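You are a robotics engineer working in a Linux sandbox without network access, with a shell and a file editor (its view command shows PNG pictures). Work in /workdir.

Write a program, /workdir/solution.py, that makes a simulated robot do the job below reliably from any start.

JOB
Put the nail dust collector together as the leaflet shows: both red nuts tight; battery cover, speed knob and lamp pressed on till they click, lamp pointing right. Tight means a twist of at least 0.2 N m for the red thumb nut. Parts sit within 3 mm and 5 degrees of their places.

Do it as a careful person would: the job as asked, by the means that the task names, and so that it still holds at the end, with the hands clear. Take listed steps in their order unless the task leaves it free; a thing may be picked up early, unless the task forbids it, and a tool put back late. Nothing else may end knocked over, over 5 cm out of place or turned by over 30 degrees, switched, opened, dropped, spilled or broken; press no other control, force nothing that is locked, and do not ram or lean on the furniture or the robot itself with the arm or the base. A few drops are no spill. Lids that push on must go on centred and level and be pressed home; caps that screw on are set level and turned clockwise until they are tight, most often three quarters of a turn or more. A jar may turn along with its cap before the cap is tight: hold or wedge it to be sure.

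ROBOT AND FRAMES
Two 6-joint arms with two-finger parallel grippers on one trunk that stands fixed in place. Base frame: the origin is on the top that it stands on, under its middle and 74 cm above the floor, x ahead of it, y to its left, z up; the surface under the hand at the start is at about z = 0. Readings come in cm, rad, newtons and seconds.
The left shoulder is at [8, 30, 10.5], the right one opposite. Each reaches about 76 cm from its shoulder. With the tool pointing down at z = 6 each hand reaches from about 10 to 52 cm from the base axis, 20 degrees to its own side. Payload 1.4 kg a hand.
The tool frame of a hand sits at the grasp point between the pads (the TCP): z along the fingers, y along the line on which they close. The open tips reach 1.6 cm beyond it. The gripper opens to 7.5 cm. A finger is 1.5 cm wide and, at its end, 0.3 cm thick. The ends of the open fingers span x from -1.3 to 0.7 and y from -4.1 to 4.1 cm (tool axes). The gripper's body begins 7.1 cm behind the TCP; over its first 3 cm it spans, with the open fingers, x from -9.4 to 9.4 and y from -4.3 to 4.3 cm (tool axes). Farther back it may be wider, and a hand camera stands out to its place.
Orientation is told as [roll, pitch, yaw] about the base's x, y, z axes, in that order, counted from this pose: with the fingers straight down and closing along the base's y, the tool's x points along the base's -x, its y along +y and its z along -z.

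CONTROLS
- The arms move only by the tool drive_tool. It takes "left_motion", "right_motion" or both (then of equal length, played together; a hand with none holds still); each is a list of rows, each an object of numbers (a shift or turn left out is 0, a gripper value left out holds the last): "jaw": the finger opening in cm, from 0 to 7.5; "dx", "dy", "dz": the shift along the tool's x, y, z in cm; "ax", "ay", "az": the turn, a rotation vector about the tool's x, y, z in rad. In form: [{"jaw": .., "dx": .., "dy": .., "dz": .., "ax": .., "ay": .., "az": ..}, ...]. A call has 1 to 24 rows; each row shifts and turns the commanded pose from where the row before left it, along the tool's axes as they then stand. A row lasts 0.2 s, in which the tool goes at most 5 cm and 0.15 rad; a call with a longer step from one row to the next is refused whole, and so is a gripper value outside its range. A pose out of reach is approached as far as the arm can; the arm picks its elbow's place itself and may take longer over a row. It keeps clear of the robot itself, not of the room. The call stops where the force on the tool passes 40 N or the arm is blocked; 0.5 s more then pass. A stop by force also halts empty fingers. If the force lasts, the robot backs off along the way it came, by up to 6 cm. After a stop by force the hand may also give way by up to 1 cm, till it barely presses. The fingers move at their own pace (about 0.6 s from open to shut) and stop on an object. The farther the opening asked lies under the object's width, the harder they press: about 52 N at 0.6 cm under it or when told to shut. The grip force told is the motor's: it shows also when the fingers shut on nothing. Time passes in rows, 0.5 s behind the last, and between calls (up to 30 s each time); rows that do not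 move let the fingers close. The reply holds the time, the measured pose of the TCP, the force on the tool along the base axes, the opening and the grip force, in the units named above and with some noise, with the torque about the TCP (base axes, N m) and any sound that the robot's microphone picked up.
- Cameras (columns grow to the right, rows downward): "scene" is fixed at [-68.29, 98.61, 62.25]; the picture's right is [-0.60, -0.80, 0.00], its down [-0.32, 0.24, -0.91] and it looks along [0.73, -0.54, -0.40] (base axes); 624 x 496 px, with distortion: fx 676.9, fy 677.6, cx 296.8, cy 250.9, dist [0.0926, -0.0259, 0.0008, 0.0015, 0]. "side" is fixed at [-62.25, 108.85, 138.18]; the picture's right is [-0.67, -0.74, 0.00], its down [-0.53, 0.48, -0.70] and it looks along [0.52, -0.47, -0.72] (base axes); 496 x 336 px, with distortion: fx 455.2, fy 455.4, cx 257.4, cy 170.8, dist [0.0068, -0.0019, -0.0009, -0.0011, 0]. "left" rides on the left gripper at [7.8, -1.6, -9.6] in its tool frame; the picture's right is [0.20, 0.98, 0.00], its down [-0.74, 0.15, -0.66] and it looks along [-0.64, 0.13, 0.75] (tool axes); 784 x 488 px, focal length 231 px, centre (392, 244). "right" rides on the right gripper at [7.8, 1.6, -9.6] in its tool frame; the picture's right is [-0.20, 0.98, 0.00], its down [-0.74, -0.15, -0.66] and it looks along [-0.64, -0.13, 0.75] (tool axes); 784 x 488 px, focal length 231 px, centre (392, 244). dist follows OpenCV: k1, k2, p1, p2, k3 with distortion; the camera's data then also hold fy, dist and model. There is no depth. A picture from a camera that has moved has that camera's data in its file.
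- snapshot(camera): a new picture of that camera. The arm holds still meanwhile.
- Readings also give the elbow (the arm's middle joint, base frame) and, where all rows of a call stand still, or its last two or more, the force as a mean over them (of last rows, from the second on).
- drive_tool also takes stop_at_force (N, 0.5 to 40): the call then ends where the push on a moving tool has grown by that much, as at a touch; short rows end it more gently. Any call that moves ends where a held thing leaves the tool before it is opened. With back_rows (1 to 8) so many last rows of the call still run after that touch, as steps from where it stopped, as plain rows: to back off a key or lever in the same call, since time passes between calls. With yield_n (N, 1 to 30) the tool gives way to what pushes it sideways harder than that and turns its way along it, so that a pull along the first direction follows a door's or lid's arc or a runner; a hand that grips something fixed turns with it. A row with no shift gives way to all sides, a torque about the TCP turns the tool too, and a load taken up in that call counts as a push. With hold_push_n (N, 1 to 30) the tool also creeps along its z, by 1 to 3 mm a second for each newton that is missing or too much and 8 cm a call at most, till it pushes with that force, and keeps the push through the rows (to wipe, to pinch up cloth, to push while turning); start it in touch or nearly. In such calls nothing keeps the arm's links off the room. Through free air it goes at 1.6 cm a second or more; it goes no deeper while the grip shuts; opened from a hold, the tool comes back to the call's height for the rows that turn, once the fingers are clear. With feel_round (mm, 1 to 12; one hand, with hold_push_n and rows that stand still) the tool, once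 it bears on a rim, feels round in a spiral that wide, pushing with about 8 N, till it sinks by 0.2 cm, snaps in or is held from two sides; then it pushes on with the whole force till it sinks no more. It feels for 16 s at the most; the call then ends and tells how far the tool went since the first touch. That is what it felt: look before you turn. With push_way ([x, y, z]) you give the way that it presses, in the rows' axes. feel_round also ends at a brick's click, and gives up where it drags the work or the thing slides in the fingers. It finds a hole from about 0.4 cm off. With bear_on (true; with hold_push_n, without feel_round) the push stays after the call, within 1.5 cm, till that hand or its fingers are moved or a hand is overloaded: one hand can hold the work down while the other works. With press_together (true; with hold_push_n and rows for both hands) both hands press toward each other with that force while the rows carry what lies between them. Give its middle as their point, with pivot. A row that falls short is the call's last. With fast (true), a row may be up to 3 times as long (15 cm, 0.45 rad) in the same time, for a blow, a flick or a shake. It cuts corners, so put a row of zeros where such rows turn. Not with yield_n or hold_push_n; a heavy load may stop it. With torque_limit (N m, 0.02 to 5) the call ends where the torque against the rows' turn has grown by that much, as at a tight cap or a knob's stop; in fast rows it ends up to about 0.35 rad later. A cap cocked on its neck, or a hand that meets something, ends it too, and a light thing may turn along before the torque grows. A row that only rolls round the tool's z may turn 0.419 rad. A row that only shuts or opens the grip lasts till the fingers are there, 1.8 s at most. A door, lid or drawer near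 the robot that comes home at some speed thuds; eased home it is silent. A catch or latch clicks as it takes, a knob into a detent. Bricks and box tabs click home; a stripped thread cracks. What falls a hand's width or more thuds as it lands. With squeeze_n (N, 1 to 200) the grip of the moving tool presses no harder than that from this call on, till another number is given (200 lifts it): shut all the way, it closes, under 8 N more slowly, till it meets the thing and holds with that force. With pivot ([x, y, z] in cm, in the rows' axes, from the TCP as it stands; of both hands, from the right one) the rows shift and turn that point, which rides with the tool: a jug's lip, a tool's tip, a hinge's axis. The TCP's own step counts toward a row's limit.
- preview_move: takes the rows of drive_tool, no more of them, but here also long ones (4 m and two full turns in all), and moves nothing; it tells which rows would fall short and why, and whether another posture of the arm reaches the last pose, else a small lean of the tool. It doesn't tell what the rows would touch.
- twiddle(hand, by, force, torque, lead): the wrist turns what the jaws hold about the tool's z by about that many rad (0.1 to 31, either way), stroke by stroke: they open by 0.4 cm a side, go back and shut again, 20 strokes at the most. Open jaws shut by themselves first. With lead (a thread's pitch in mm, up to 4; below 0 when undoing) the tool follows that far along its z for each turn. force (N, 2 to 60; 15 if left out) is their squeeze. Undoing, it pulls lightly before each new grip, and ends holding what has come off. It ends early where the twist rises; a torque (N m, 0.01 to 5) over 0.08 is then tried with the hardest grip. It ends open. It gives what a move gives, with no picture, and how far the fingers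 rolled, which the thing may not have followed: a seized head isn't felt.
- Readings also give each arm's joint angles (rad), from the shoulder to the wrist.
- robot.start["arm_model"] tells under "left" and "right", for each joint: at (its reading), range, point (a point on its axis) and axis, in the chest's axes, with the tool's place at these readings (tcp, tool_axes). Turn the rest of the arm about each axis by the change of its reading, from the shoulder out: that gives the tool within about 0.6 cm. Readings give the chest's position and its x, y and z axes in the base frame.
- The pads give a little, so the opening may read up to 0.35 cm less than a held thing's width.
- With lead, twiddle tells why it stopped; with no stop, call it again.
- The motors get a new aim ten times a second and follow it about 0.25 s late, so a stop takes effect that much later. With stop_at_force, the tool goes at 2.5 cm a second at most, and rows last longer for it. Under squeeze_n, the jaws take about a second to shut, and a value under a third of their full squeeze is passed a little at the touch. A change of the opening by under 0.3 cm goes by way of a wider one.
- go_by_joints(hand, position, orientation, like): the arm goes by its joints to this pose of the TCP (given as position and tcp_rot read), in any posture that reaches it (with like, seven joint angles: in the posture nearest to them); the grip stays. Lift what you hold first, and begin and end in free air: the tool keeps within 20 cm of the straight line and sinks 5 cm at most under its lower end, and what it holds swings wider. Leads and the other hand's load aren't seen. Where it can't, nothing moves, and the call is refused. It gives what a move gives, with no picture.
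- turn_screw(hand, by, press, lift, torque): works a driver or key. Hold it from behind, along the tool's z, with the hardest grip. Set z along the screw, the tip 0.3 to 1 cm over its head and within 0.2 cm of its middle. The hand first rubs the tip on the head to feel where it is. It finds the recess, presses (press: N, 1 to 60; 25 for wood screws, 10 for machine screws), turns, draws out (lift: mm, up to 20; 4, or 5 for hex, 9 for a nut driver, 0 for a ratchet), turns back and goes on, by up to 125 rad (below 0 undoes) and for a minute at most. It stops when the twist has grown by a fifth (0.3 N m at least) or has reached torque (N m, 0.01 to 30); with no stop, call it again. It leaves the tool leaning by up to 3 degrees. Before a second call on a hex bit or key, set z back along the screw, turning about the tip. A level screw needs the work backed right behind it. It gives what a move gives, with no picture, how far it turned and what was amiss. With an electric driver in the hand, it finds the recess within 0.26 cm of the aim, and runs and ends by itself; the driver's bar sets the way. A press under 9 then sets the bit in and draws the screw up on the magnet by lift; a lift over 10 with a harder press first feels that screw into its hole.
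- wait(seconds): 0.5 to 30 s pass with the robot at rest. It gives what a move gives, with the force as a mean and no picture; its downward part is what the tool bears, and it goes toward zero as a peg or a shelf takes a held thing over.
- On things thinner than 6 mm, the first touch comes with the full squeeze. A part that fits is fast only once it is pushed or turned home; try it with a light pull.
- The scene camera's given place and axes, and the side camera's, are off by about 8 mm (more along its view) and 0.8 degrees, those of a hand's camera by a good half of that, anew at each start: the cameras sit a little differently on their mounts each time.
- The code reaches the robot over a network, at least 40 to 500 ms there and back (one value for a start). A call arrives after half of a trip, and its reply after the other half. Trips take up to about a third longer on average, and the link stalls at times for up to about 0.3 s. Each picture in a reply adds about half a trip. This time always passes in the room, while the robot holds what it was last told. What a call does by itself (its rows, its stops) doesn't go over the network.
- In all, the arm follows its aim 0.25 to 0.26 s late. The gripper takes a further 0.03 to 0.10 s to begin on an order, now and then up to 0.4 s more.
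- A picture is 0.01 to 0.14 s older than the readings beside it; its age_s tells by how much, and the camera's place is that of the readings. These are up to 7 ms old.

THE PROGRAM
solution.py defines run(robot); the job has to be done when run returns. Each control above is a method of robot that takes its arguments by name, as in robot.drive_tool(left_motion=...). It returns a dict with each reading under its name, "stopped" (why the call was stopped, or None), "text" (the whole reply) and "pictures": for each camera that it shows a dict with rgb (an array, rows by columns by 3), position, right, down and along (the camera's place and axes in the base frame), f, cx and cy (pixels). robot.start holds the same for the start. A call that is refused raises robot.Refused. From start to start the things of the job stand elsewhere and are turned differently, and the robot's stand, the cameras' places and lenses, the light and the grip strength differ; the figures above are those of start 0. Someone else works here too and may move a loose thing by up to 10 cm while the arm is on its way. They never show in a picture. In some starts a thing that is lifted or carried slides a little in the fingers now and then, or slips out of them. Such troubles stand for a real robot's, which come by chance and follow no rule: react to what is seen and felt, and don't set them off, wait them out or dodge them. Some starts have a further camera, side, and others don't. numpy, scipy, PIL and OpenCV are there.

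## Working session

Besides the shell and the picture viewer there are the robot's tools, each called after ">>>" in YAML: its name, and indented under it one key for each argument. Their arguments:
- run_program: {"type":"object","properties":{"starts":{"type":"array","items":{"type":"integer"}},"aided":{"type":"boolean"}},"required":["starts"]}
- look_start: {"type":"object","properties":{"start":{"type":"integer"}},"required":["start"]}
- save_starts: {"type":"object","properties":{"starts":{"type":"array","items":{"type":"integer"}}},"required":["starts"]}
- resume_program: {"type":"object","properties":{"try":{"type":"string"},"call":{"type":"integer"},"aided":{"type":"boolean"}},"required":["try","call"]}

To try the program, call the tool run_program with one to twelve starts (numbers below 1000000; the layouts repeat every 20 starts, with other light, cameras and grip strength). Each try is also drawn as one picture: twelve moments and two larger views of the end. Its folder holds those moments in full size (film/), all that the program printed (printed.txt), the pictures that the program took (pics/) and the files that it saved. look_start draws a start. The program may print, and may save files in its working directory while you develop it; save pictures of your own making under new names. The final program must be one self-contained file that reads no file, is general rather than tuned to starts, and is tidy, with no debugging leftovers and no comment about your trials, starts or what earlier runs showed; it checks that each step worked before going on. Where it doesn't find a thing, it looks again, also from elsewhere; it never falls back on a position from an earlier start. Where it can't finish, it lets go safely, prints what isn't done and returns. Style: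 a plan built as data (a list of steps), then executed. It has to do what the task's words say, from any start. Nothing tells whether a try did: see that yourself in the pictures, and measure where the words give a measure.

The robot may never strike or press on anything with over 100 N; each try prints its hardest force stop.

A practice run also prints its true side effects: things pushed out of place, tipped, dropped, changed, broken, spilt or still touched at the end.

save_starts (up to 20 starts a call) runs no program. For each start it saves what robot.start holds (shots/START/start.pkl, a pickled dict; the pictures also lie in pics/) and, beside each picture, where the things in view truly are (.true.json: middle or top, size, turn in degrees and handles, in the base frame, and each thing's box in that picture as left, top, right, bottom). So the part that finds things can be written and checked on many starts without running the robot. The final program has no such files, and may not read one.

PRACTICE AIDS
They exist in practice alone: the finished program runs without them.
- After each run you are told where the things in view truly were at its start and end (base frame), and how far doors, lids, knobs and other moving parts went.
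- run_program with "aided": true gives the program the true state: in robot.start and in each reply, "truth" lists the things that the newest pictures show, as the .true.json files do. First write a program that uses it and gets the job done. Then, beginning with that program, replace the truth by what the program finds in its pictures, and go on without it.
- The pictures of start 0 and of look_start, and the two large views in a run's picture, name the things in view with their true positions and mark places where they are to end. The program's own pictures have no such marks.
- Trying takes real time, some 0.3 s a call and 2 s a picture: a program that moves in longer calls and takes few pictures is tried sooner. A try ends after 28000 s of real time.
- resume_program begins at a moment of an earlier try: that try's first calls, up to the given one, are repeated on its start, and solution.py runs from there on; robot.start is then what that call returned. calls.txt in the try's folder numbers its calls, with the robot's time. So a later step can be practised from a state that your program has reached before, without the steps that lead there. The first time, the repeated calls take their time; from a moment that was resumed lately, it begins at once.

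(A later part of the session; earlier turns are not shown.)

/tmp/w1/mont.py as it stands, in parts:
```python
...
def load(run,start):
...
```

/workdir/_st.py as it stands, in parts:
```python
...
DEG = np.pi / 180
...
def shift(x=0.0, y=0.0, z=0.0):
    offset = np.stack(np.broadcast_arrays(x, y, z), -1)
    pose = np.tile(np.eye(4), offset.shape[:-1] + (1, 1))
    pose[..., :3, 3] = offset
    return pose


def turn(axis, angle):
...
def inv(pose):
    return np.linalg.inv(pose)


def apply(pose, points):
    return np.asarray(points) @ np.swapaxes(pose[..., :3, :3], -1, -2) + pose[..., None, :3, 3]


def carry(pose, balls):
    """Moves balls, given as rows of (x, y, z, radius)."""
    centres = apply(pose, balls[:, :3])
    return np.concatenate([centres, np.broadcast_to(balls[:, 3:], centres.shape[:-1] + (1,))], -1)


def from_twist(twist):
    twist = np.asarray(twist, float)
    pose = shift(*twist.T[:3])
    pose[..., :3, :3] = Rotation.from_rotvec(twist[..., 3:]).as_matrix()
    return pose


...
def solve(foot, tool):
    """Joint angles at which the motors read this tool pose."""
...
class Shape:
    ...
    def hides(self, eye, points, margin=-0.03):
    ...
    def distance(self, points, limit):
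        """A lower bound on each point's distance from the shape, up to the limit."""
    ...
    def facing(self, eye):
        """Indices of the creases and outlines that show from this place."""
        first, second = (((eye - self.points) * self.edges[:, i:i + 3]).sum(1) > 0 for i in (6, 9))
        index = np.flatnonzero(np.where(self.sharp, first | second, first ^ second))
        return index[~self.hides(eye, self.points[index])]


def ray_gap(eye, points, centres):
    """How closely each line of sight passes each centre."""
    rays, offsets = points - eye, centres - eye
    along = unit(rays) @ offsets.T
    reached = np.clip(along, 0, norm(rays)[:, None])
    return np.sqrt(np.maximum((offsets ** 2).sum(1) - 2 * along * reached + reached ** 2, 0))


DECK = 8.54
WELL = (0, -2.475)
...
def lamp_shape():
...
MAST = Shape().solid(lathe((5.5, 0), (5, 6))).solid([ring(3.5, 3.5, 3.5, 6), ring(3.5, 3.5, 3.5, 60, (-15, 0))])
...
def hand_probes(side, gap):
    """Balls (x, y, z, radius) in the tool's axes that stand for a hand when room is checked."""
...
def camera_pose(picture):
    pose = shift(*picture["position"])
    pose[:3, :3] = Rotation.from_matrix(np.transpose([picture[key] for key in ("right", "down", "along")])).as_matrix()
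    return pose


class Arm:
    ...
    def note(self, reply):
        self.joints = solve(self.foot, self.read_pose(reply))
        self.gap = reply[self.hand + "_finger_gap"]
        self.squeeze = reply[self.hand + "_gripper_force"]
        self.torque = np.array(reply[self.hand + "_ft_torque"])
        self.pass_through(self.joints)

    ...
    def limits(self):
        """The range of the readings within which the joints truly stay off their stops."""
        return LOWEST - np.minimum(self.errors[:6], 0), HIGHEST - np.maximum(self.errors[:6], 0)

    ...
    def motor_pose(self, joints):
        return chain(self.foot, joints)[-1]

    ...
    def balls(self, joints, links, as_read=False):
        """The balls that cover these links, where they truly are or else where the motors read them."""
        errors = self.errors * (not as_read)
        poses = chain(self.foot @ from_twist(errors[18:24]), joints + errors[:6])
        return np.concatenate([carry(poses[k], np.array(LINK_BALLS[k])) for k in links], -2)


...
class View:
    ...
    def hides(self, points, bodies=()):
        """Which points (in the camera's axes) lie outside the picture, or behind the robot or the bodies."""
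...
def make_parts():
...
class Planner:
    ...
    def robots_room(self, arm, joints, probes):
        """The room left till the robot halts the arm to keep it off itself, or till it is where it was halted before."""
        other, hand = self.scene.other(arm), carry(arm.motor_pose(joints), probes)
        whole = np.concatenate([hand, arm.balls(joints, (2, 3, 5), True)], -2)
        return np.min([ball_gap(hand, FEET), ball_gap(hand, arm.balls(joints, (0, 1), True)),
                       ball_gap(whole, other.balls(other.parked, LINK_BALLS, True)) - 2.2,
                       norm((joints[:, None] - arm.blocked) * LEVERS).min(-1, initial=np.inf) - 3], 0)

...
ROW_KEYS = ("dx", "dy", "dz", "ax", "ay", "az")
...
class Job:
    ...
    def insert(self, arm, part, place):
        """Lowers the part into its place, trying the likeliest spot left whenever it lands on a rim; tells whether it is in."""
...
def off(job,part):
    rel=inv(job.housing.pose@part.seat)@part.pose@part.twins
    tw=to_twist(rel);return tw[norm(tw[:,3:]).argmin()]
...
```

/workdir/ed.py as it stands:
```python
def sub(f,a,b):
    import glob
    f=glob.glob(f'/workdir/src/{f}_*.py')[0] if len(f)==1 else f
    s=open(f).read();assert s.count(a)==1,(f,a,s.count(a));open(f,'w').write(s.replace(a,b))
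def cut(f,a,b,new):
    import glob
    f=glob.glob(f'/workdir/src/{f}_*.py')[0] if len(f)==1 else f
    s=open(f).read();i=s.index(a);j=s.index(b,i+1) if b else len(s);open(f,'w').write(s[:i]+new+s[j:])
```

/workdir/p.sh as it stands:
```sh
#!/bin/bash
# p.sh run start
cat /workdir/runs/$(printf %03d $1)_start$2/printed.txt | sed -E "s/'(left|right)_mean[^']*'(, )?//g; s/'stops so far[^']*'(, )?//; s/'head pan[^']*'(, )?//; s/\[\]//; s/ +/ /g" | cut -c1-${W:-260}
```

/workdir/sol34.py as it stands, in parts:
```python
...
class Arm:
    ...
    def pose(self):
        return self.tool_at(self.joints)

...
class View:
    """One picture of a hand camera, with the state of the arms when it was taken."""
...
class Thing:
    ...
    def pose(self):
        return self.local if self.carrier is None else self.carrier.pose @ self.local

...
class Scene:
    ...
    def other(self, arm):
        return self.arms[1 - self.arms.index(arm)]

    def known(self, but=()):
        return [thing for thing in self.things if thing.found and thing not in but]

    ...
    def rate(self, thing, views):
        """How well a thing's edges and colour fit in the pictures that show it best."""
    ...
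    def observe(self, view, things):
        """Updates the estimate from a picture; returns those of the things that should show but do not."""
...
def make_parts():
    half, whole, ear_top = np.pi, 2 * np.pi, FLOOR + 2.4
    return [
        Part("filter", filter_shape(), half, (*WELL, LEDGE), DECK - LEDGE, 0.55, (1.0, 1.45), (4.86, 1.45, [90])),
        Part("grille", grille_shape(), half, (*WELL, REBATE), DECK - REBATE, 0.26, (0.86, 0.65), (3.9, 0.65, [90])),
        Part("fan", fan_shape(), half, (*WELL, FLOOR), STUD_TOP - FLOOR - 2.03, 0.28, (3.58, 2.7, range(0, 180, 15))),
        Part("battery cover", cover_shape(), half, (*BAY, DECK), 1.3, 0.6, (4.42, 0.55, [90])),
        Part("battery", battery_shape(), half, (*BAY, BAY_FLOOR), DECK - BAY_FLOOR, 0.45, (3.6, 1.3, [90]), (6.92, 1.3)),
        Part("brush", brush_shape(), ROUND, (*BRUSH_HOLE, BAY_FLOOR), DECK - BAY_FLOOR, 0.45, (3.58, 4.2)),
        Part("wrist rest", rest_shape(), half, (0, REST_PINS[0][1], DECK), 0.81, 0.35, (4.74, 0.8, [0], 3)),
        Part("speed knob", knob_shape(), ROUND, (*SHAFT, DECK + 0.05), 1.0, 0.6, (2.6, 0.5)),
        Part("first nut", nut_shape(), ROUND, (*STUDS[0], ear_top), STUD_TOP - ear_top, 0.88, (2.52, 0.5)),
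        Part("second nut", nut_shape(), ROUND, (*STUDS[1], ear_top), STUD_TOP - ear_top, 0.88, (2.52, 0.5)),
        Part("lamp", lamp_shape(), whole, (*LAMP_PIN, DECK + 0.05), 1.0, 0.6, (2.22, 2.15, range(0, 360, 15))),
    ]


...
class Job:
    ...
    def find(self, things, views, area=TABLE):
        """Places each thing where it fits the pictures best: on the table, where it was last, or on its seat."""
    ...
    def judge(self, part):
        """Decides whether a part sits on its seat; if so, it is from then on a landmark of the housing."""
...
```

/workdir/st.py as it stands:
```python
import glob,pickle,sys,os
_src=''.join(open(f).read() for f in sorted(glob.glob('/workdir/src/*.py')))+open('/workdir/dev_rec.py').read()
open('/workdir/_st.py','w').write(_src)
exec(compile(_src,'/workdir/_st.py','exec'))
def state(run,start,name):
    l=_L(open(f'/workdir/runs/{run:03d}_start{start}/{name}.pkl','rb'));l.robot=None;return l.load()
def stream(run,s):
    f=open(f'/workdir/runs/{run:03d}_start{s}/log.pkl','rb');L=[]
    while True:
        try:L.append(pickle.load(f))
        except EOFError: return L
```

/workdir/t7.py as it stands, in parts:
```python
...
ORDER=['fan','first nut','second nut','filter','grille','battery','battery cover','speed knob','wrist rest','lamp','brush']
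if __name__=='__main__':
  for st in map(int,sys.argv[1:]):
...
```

View /workdir/v/a.png

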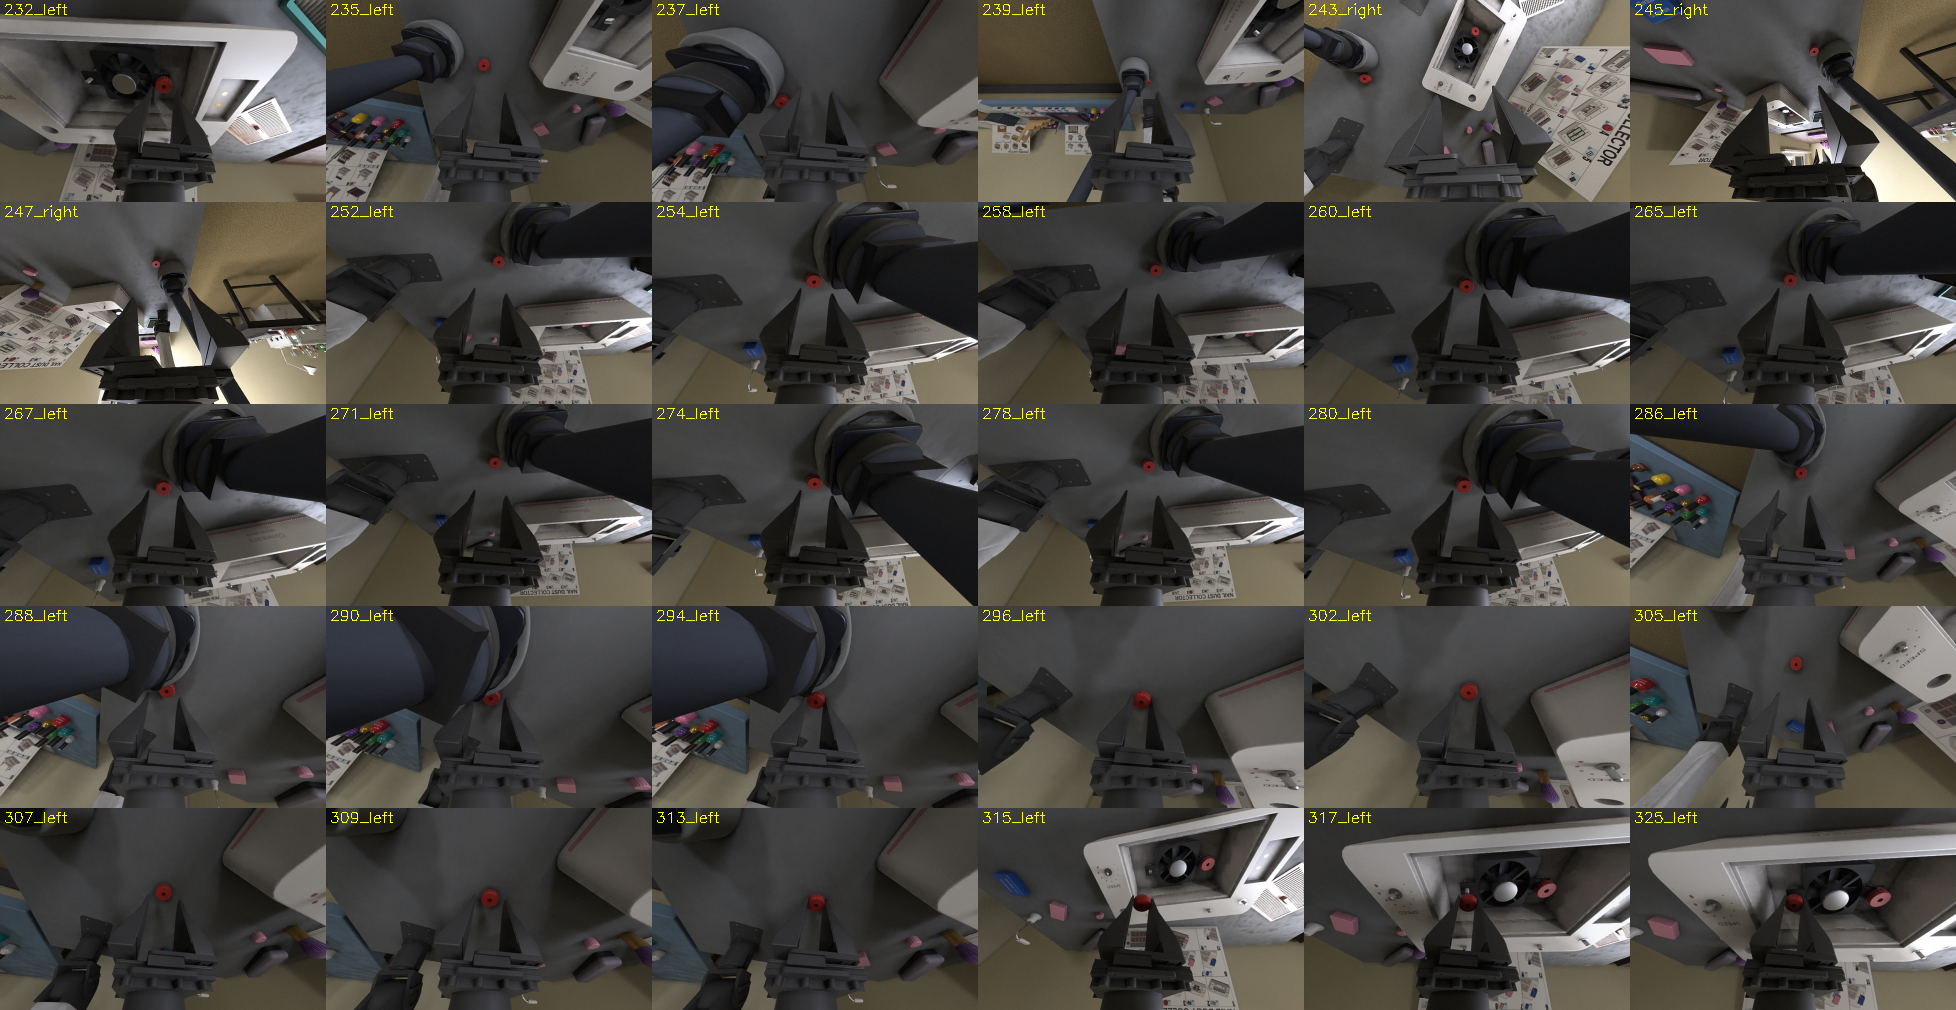

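```bash
cd /workdir && cat > t56.py <<'EOF'
exec(open('st.py').read())
import json
S=stream(35,108);job=state(35,108,'s4');a=job.arms[0]
for n in (237,254,260,265,267,274,280,288,290):
    J=json.load(open(f'runs/034_start108/pics/{n}_left.json'))
    T=camera_pose(J)@inv(a.told_mount);j=solve(a.foot,T)[None];out=[]
    for L in (1,2,3,5,6):
        b=a.balls(j,(L,),True)[0];g=MAST.distance(b[:,:3],30)-b[:,3];i=g.argmin();out.append(f"L{L} {g[i]:.1f} z{b[i,2]:.0f}")
    b=carry(a.motor_pose(j),hand_probes(1,4.3))[0];g=MAST.distance(b[:,:3],30)-b[:,3];i=g.argmin()
    print(n,T[:3,3],'|'.join(out),f"P {g[i]:.1f}",b[i],'room',job.planner.robots_room(a,j,hand_probes(1,4.3)))
# 118
S=stream(35,118);job=state(35,118,'s12');a=job.arms[1];T=a.motor_pose(a.aim)
print(a.limits[1],a.errors[:6]/DEG)
for n in (547,548,549,550):
    R=S[n][1]['right_motion']
    for i,r in enumerate(R):
        T=T@from_twist(np.array([r.get(k,0) for k in ROW_KEYS]))
        if i>len(R)-7: print('   ',T[:3,3],solve(a.foot,T))
    a.note(S[n][2]);print(n,a.joints,S[n][2]['right_position'],S[n][2]['right_force'],S[n][2]['right_ft_torque'])
EOF
python t56.py
```

```text
237 [ 9.86 -0.15  4.92] L1 15.9 z36|L2 9.0 z29|L3 7.4 z22|L5 7.0 z17|L6 -1.3 z6 P 1.6 [ 6.49  0.15  7.35  0.00] room [ 9.13]
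254 [ 4.91 -5.30  6.45] L1 12.9 z34|L2 8.5 z34|L3 7.9 z23|L5 7.4 z18|L6 -1.8 z17 P 0.6 [ 4.92 -2.71  5.09  0.00] room [ 5.34]
260 [ 4.66 -5.50  6.46] L1 12.2 z33|L2 10.0 z34|L3 9.7 z22|L5 8.2 z18|L6 -0.9 z18 P 0.3 [ 4.51 -2.85  5.21  0.00] room [ 5.70]
265 [ 4.57 -5.42  9.40] L1 12.2 z33|L2 10.3 z36|L3 10.4 z25|L5 9.3 z21|L6 -0.6 z21 P 1.5 [-2.44 -6.93 20.72  2.10] room [ 5.06]
267 [ 4.61 -5.64  6.38] L1 12.1 z33|L2 9.9 z34|L3 9.7 z22|L5 8.2 z18|L6 -0.9 z18 P 0.3 [ 4.47 -3.00  5.12  0.00] room [ 5.61]
274 [ 4.26 -5.28  6.67] L1 13.1 z35|L2 6.6 z34|L3 5.7 z24|L5 5.7 z19|L6 -1.7 z16 P 0.2 [ 4.36 -2.63  6.16  0.00] room [ 5.02]
280 [ 4.48 -5.32  6.34] L1 11.0 z33|L2 8.0 z34|L3 8.0 z23|L5 7.5 z18|L6 -0.8 z17 P 0.2 [ 4.53 -2.62  5.21  0.00] room [ 3.99]
288 [ 4.67 -5.23  5.48] L1 13.0 z34|L2 8.5 z33|L3 8.2 z22|L5 7.5 z17|L6 0.0 z7 P 0.4 [  2.62   2.81  16.00   2.10] room [ 4.96]
290 [ 4.62 -5.35  3.31] L1 12.5 z34|L2 8.1 z31|L3 7.8 z19|L5 5.7 z15|L6 -0.1 z5 P -0.2 [  2.60   2.68  13.85   2.10] room [ 5.09]
[ 2.57  2.05  3.05  1.46  1.50  2.06] [ 0.52  0.69  0.30  4.47  2.15 -1.07]
    [ 54.13 -39.71  15.15] [-0.09  0.75  0.72  1.37  0.08 -1.10]
    [ 54.91 -43.45  14.56] [-0.17  0.80  0.67  1.34  0.08 -1.06]
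    [ 54.69 -47.21  13.77] [-0.24  0.85  0.61  1.34  0.08 -1.02]
    [ 54.12 -50.94  12.94] [-0.31  0.90  0.54  1.34  0.08 -0.98]
    [ 53.76 -52.79  12.53] [-0.35  0.93  0.50  1.34  0.08 -0.96]
    [ 53.60 -53.53  12.36] [-0.37  0.94  0.49  1.35  0.08 -0.96]
547 [-0.37  0.95  0.45  1.28  0.07 -0.95] [55.51, -54.24, 13.51] [5.2, -2.2, -0.4] [-0.14, -0.38, -0.03]
    [ 55.51 -54.24  13.51] [-0.37  0.95  0.45  1.28  0.07 -0.95]
548 [-0.38  0.96  0.42  1.24  0.06 -0.95] [56.66, -54.86, 14.18] [-28.1, 10.2, -15.8] [-0.16, -0.57, -0.04]
    [ 55.15 -54.10  13.10] [-0.37  0.95  0.47  1.28  0.07 -0.95]
    [ 54.42 -53.82  12.29] [-0.37  0.93  0.51  1.29  0.07 -0.95]
    [ 53.65 -53.52  11.51] [-0.37  0.92  0.56  1.30  0.07 -0.95]
    [ 53.25 -53.37  11.13] [-0.37  0.92  0.58  1.30  0.07 -0.95]
    [ 53.09 -53.30  10.98] [-0.37  0.91  0.59  1.30  0.07 -0.95]
549 [-0.37  0.97  0.58  1.27  0.06 -0.95] [53.87, -53.57, 8.73] [-0.4, -0.1, 0.3] [-0.02, -0.02, 0.01]
    [ 52.83 -53.17   8.20] [-0.37  0.95  0.62  1.29  0.06 -0.95]
550 [-0.38  1.00  0.61  1.26  0.05 -0.95] [53.4, -53.56, 5.96] [9.1, -3.0, 2.6] [-0.02, 0.1, -0.05]
```

```bash
cd /workdir && md5sum solution.py sol34.py && cat > t57.py <<'EOF'
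import glob,re,collections
R=collections.defaultdict(list)
for f in sorted(glob.glob('runs/03[35]_start*/printed.txt')):
    t=open(f).read()
    if 'FAILED' in t: continue
    t=t[t.index('=== STEP 14'):]
    for m in re.finditer(r'> (.*) rate ([\d.]+).*\n\s+> .* JUDGE \[(.*?)\] (\S+) (\w+)',t):
        v=list(map(float,m.group(3).split()));R[m.group(1)].append((float(m.group(4)),round((v[0]**2+v[1]**2)**.5,2),round(float(m.group(2)),2),abs(v[5])))
for k,v in R.items():
    print(k,'rise',sorted(x[0] for x in v)[-5:],'xy',sorted(x[1] for x in v)[-3:],'rate',sorted(x[2] for x in v)[:5],'yaw',sorted(x[3] for x in v)[-2:])
EOF
python t57.py; sed -n '182,215p' src/c_shapes.py; cat > t58.py <<'EOF'
exec(open('st.py').read())
import json
from PIL import Image
DEV=lambda job,part,*a:print('  >',part.name,*a)
def pview(job,run,s,n):
    f=glob.glob(f'runs/{run:03d}_start{s}/pics/{n:03d}_[lr]*.json')[0];J=json.load(open(f));a=job.arms['right' in f]
    J['rgb']=np.array(Image.open(f[:-4]+'png').convert('RGB'));a.joints=solve(a.foot,camera_pose(J)@inv(a.told_mount));a.play=np.zeros(6)
    o=job.scene.other(a);o.joints=o.parked
    return View(a,J,job.arms)
if __name__=='__main__':
  for s,name,first,second in ((104,'wrist rest',(818,820,823),(826,828,832,835)),):
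    job=state(35,s,'s14');p=job.parts[name];V=[]
    for n in first+second:
        v=pview(job,34,s,n);V.append(v);job.scene.observe(v,job.scene.known([job.leaflet]));x=job.scene.last[p]
        print(n,x and (round(x.match,2),round(x.tint,2)),off(job,p)/_U)
        if n==first[-1]: print('rate',job.scene.rate(p,V));job.judge(p)
    job.find([p],V[3:],p.pose[:2,3]+np.array([[-1],[1]])*24);job.judge(p)
EOF
python t58.py
```

```text
5d25a45a300d36e3e7955d20d1fa3650  solution.py
5d25a45a300d36e3e7955d20d1fa3650  sol34.py
grille rise [0.2, 0.2, 0.21, 0.22, 1.3] xy [0.11, 0.12, 0.25] rate [0.27, 0.37, 0.43, 0.43, 0.43] yaw [0.2, 1.43]
battery cover rise [0.07, 0.07, 0.07, 0.08, 0.08] xy [0.06, 0.08, 0.09] rate [0.14, 0.15, 0.27, 0.36, 0.37] yaw [0.6, 1.03]
speed knob rise [0.05, 0.06, 0.06, 0.06, 0.09] xy [0.08, 0.08, 0.09] rate [0.4, 0.48, 0.5, 0.52, 0.54] yaw [0.0, 0.0]
wrist rest rise [0.05, 0.22, 0.29, 0.41, 0.44] xy [0.28, 0.32, 0.56] rate [0.43, 0.46, 0.51, 0.52, 0.56] yaw [0.37, 0.48]
lamp rise [0.04, 0.04, 0.04, 0.05, 0.09] xy [0.09, 0.11, 0.13] rate [0.27, 0.33, 0.33, 0.36, 0.36] yaw [1.22, 1.27]
brush rise [0.02, 0.03, 0.03, 0.04, 0.04] xy [0.11, 0.11, 0.12] rate [0.4, 0.47, 0.5, 0.51, 0.58] yaw [0.0, 0.0]
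def cover_shape():
    return Shape().body(box(2.21, 3.85, 0, 1.64, 0.38)).paint("pink", (-1.5, 1.5), (-3, 0, 3), 1.67)


def knob_shape():
    return Shape().body(lathe((1.32, 0), (1.28, 1.42), (1.12, 1.7))).paint("pink", (-0.5, 0.5), (-0.5, 0.5), 1.2)


def nut_shape():
    shape = Shape().body(lathe((1.28, 0.57), (1.21, 1.6)), foot=1).body(lathe((0.8, 0), (0.8, 0.6)), 0.5)
    return shape.loop(ring(0.32, 0.32, 0.32, 1.6), 0.5).paint("red", (-0.5, 0.5), (-0.5, 0.5), 1.2)


def rest_shape():
    shape = Shape(0.4).body(box(10.9, 2.25, 0, 1.1, 1.15), foot=0.7, head=0)
    shape.body(cushion(11.05, 2.38, 1.04, 3.39, 1.04, 0.99), foot=0)
    return shape.paint("mauve", (-9, -3, 3, 9), (-0.8, 0.8), 2.45)


def brush_shape():
    shape = Shape().body(lathe((1.18, 0), (1.18, 3.36)))
    shape.body(lathe((1.18, 3.36), (1.53, 4.6), (1.77, 5.3), (1.8, 5.8), (1.62, 6.2), (1.1, 6.59), (0.2, 6.77)), foot=0)
    return shape.paint("purple", (-0.7, 0.7), (-0.7, 0.7), 5.6)


def lamp_shape():
    shape = Shape().body(lathe((1.71, 0), (1.71, 0.42), (1.11, 2.05)), foot=0.8, head=0)
    shape.body(lathe((1.11, 2.0), (1.11, 2.72), (1.06, 2.84), (0.93, 2.92)), foot=0)
    shape.body(lathe((0.27, 2.9), (0.27, 8)), 0.4, foot=0, head=0)
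    shape.body(cushion(1.72, 0.91, 8.96, 9.8, 0.34, 0.32, (3.32, 0)), foot=1)
    shape.solid([[x, y, z] for x, z in ((-0.28, 8), (0.28, 8), (0.3, 9.3), (1.6, 9.7), (1.6, 9.1)) for y in (-0.28, 0.28)])
    return shape.paint("white", (-0.7, 0.7), (-0.7, 0.7), 1.2).paint("white", (2.4, 3.3, 4.2), (0,), 9.5)


818 (np.float64(0.87), np.float32(0.59)) [ 0.01 -0.03 -0.03 -0.04  0.09  0.00]
820 (np.float64(0.93), np.float32(0.71)) [ 0.02 -0.01 -0.03 -0.02  0.09 -0.01]
823 (np.float64(0.84), np.float32(0.92)) [ -0.00   0.01  -0.18 -12.81  -0.13   0.08]
rate 0.5455355369752097
  > wrist rest JUDGE [ -0.00   0.01  -0.18 -12.81  -0.13   0.08] 0.32 True
826 (np.float64(0.98), np.float32(0.85)) [-0.02  0.07 -0.01  0.00  0.01  0.06]
828 (np.float64(0.71), np.float32(0.86)) [ 0.02  0.04 -0.02  0.02  0.01  0.00]
832 (np.float64(0.86), np.float32(0.87)) [-0.01  0.13 -0.01  0.12  0.24 -0.03]
835 (np.float64(0.67), np.float32(0.46)) [-0.01  0.10 -0.04  0.13  0.12  0.04]
  > wrist rest FOUND [ 0.09  0.16  0.13  0.56  0.54] [ 32.95  30.39   8.47]
  > wrist rest JUDGE [ 0.06  0.45  0.05  9.36  0.41 -0.24] 0.48 True
```

```bash
cd /workdir && W=160 bash p.sh 35 119 | grep "nut FOUND"; python - <<'EOF'
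import glob,re,collections
R=collections.defaultdict(list)
for f in sorted(glob.glob('/workdir/runs/03[0135]_start*/printed.txt')):
    t=open(f).read()
    if '=== STEP 1 ' not in t or '=== STEP 0' not in t: continue
    t=t[:t.index('=== STEP 1 ')]
    for m in re.finditer(r'> (.*) FOUND \[(.*?)\]',t):
        v=sorted(map(float,m.group(2).split()));R[m.group(1)].append((v[-1] if v else 0,v[-2] if len(v)>1 else 0))
for k,v in R.items(): print(k,'best',sorted(x[0] for x in v)[:4],'second',sorted(x[1] for x in v)[-4:])
EOF
sed -n 1,45p src/e_vision.py; sed -n 30,95p src/a_geometry.py | grep -A3 "^def spread\|^def lattice"
```

```text
 > first nut FOUND [ 0.63 0.56 0.78] [ 38.60 -36.20 0.00] T[-5.01 22.69] z-3.30 yaw-18 tilt0
 > second nut FOUND [ 0.66 0.56 0.56] [ 37.40 -34.60 0.00] T[-16.89 22.69] z-3.30 yaw-18 tilt0
 > first nut FOUND [ 0.43 0.00] [ 37.28 -34.69 0.05] T[-4.71 22.59] z-3.30 yaw-27 tilt0
 > second nut FOUND False T[-12.00 -0.03] z0.00 yaw-53 tilt0
 > second nut FOUND [ 0.58 0.00 0.00] [ 59.00 -53.80 0.00] T[-38.92 41.31] z-3.30 yaw48 tilt0
housing best [0.53, 0.62, 0.64, 0.64] second [0.79, 0.79, 0.8, 0.84]
leaflet best [0.68, 0.7, 0.71, 0.73] second [0.84, 0.84, 0.84, 0.85]
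filter best [0.59, 0.61, 0.61, 0.61] second [0.77, 0.78, 0.78, 0.8]
grille best [0.35, 0.41, 0.45, 0.52] second [0.62, 0.64, 0.64, 0.65]
fan best [0.44, 0.45, 0.47, 0.47] second [0.5, 0.52, 0.52, 0.56]
battery cover best [0.71, 0.73, 0.75, 0.75] second [0.92, 0.92, 0.92, 0.93]
battery best [0.62, 0.64, 0.64, 0.66] second [0.81, 0.82, 0.85, 0.86]
brush best [0.55, 0.57, 0.59, 0.59] second [0.72, 0.73, 0.73, 0.74]
wrist rest best [0.66, 0.66, 0.68, 0.69] second [0.88, 0.88, 0.89, 0.9]
speed knob best [0.39, 0.4, 0.41, 0.45] second [0.45, 0.46, 0.74, 0.79]
first nut best [0.61, 0.63, 0.64, 0.64] second [0.79, 0.79, 0.81, 0.83]
second nut best [0.41, 0.42, 0.44, 0.51] second [0.72, 0.73, 0.76, 0.77]
lamp best [0.5, 0.5, 0.55, 0.56] second [0.33, 0.35, 0.35, 0.35]
# ---------------------------------------------------------------- pictures

# A colour is (lightness over the table's, red over green, blue over green) as logarithms: middle, leeway.
COLOURS = {
    "white": ((0.8, 0.02, -0.02), (0.5, 0.12, 0.16)),
    "paper": ((0.4, 0.04, -0.08), (0.9, 0.2, 0.3)),
    "black": ((-0.8, 0, 0), (0.6, 0.15, 0.2)),
    "teal": ((0.3, -0.46, -0.03), (0.8, 0.22, 0.18)),
    "copper": ((0.5, 0.2, -0.1), (1.0, 0.14, 0.18)),
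    "blue": ((-0.1, -0.46, 0.6), (0.8, 0.3, 0.3)),
    "mauve": ((0.15, 0.06, 0.08), (0.5, 0.1, 0.14)),
    "red": ((-0.2, 1.02, -0.1), (0.9, 0.35, 0.25)),
    "pink": ((0.4, 0.38, 0.1), (0.7, 0.15, 0.15)),
    "purple": ((0, 0.36, 0.5), (0.7, 0.18, 0.2)),
}


def likeness(colour, rgb, table_tone):
    red, green, blue = np.moveaxis(np.log(rgb + np.float32(5)), -1, 0)
    values = ((red + green + blue) / 3 - table_tone, red - green, blue - green)
    return np.exp(-0.5 * sum(((value - middle) / leeway) ** 2 for value, middle, leeway in zip(values, *COLOURS[colour])))


def sample(image, pixels):
    return cv2.remap(image, pixels.astype(np.float32), None, cv2.INTER_LINEAR)


def edge_field(image, blur, faint):
    """Edge direction (as a doubled angle) at each pixel, fading out where the contrast is faint."""
    image = cv2.GaussianBlur(image, (0, 0), blur)
    gx, gy = cv2.Sobel(image, -1, 1, 0, scale=blur / 8), cv2.Sobel(image, -1, 0, 1, scale=blur / 8)
    xx, yy, xy = (cv2.transform(a * b, np.ones((1, 3))) for a, b in ((gx, gx), (gy, gy), (gx, gy)))
    return np.dstack([xx - yy, 2 * xy]) / (xx + yy + faint ** 2)[..., None]


@dataclass
class Sighting:
    """What one picture says about the twist between a shape's expected and its true pose."""
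    twist: np.ndarray
    info: np.ndarray
    pull: np.ndarray
    match: float
    tint: float
    length: float

def spread(shifts, degrees):
    """Covariance of a twist with these standard deviations."""
    return np.diag(np.r_[np.ones(3) * shifts, np.ones(3) * degrees * DEG] ** 2)

--
def lattice(*axes):
    return np.stack(np.meshgrid(*axes, indexing="ij"), -1).reshape(-1, len(axes))
```

```bash
cd /workdir && cat > e9.py <<'EOF'
from ed import *
# --- shapes: toppled stances
sub('c','''        return index[~self.hides(eye, self.points[index])]
''','''        return index[~self.hides(eye, self.points[index])]

    def toppled(self, period):
        """The poses in which the shape comes to rest when it falls over; it looks the same after a turn by `period`."""
        middle = np.average(self.points, 0, self.weights)
        planes = ConvexHull(self.points).equations
        planes = planes[(abs(planes[:, Z]) < 0.5) & (np.arctan2(planes[:, Y], planes[:, X]) % (2 * np.pi) < period)]
        heights = -planes @ np.r_[middle, 1]
        lowest = np.where(planes[:, :3] @ planes[:, :3].T > 0.9, heights, np.inf).argmin(1)
        planes = planes[(lowest == np.arange(len(planes))) & (heights < 0.6 * middle[Z])]
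        return [shift(z=-depth) @ turn(Y, np.arccos(-z)) @ turn(Z, -np.arctan2(y, x)) for x, y, z, depth in planes]
''')
EOF
python e9.py && python - <<'EOF'
import sys;sys.path.insert(0,'/workdir')
from dev import *
for p in make_parts():
    S=p.shape.toppled(p.period);m=np.average(p.shape.points,0,p.shape.weights)
    print(p.name,m,[(round(np.arccos(s[2,2])/DEG),round(np.arctan2(-s[2,1],-s[2,0])/DEG),round(apply(s,p.shape.points)[:,2].min(),2),round(apply(s,[m])[0,2],2)) for s in S])
sh=lamp_shape();pts=np.vstack([sh.points,[[x, y, z] for x, z in ((-0.28, 8), (0.3, 9.3), (1.6, 9.7)) for y in (-0.2, 0.2)]])
for c in ([.5,0,2.6],[.9,0,3.6],[1.3,0,4.8]):
    out=[]
    for az in range(0,181,10):
        t=np.radians(np.arange(55,115,.5));n=np.c_[np.sin(t)*np.cos(az*DEG),np.sin(t)*np.sin(az*DEG),-np.cos(t)]
        h=((pts-c)@n.T).max(0);out.append(f"{az}:{h.min():.2f}/{t[h.argmin()]/DEG:.0f}")
    print(c,*out)
EOF
```

```text
filter [-0.00 -0.00  0.93] []
grille [-0.00 -0.00  0.63] []
fan [ 0.00  0.00  2.02] []
battery cover [ 0.00 -0.00  0.94] []
battery [-0.00  0.00  1.18] []
brush [ 0.00  0.00  4.12] [(84, 7, np.float64(-0.0), np.float64(1.61))]
wrist rest [-0.00  0.00  2.09] []
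speed knob [-0.00  0.00  0.98] []
first nut [-0.00 -0.00  0.93] []
second nut [-0.00 -0.00  0.93] []
lamp [ 1.44 -0.00  5.59] [(95, 90, np.float64(-0.0), np.float64(1.24)), (70, 0, np.float64(-0.0), np.float64(2.14)), (95, -90, np.float64(-0.0), np.float64(1.24))]
[0.5, 0, 2.6] 0:2.00/70 10:2.03/70 20:2.02/70 30:2.00/72 40:1.98/74 50:1.92/77 60:1.84/80 70:1.74/85 80:1.63/90 90:1.51/95 100:1.50/97 110:1.50/99 120:1.53/100 130:1.61/100 140:1.67/100 150:1.71/100 160:1.75/100 170:1.77/100 180:1.75/100
[0.9, 0, 3.6] 0:1.97/70 10:2.00/70 20:2.00/70 30:1.98/72 40:1.96/74 50:1.90/77 60:1.81/80 70:1.69/85 80:1.56/90 90:1.42/95 100:1.45/97 110:1.48/99 120:1.55/100 130:1.69/100 140:1.79/100 150:1.87/100 160:1.95/100 170:1.98/100 180:1.96/100
[1.3, 0, 4.8] 0:2.00/70 10:2.04/70 20:2.05/70 30:2.02/72 40:1.99/74 50:1.92/77 60:1.80/81 70:1.66/85 80:1.49/90 90:1.31/95 100:1.37/97 110:1.42/100 120:1.53/100 130:1.73/100 140:1.89/100 150:2.01/100 160:2.11/100 170:2.15/100 180:2.14/100
```

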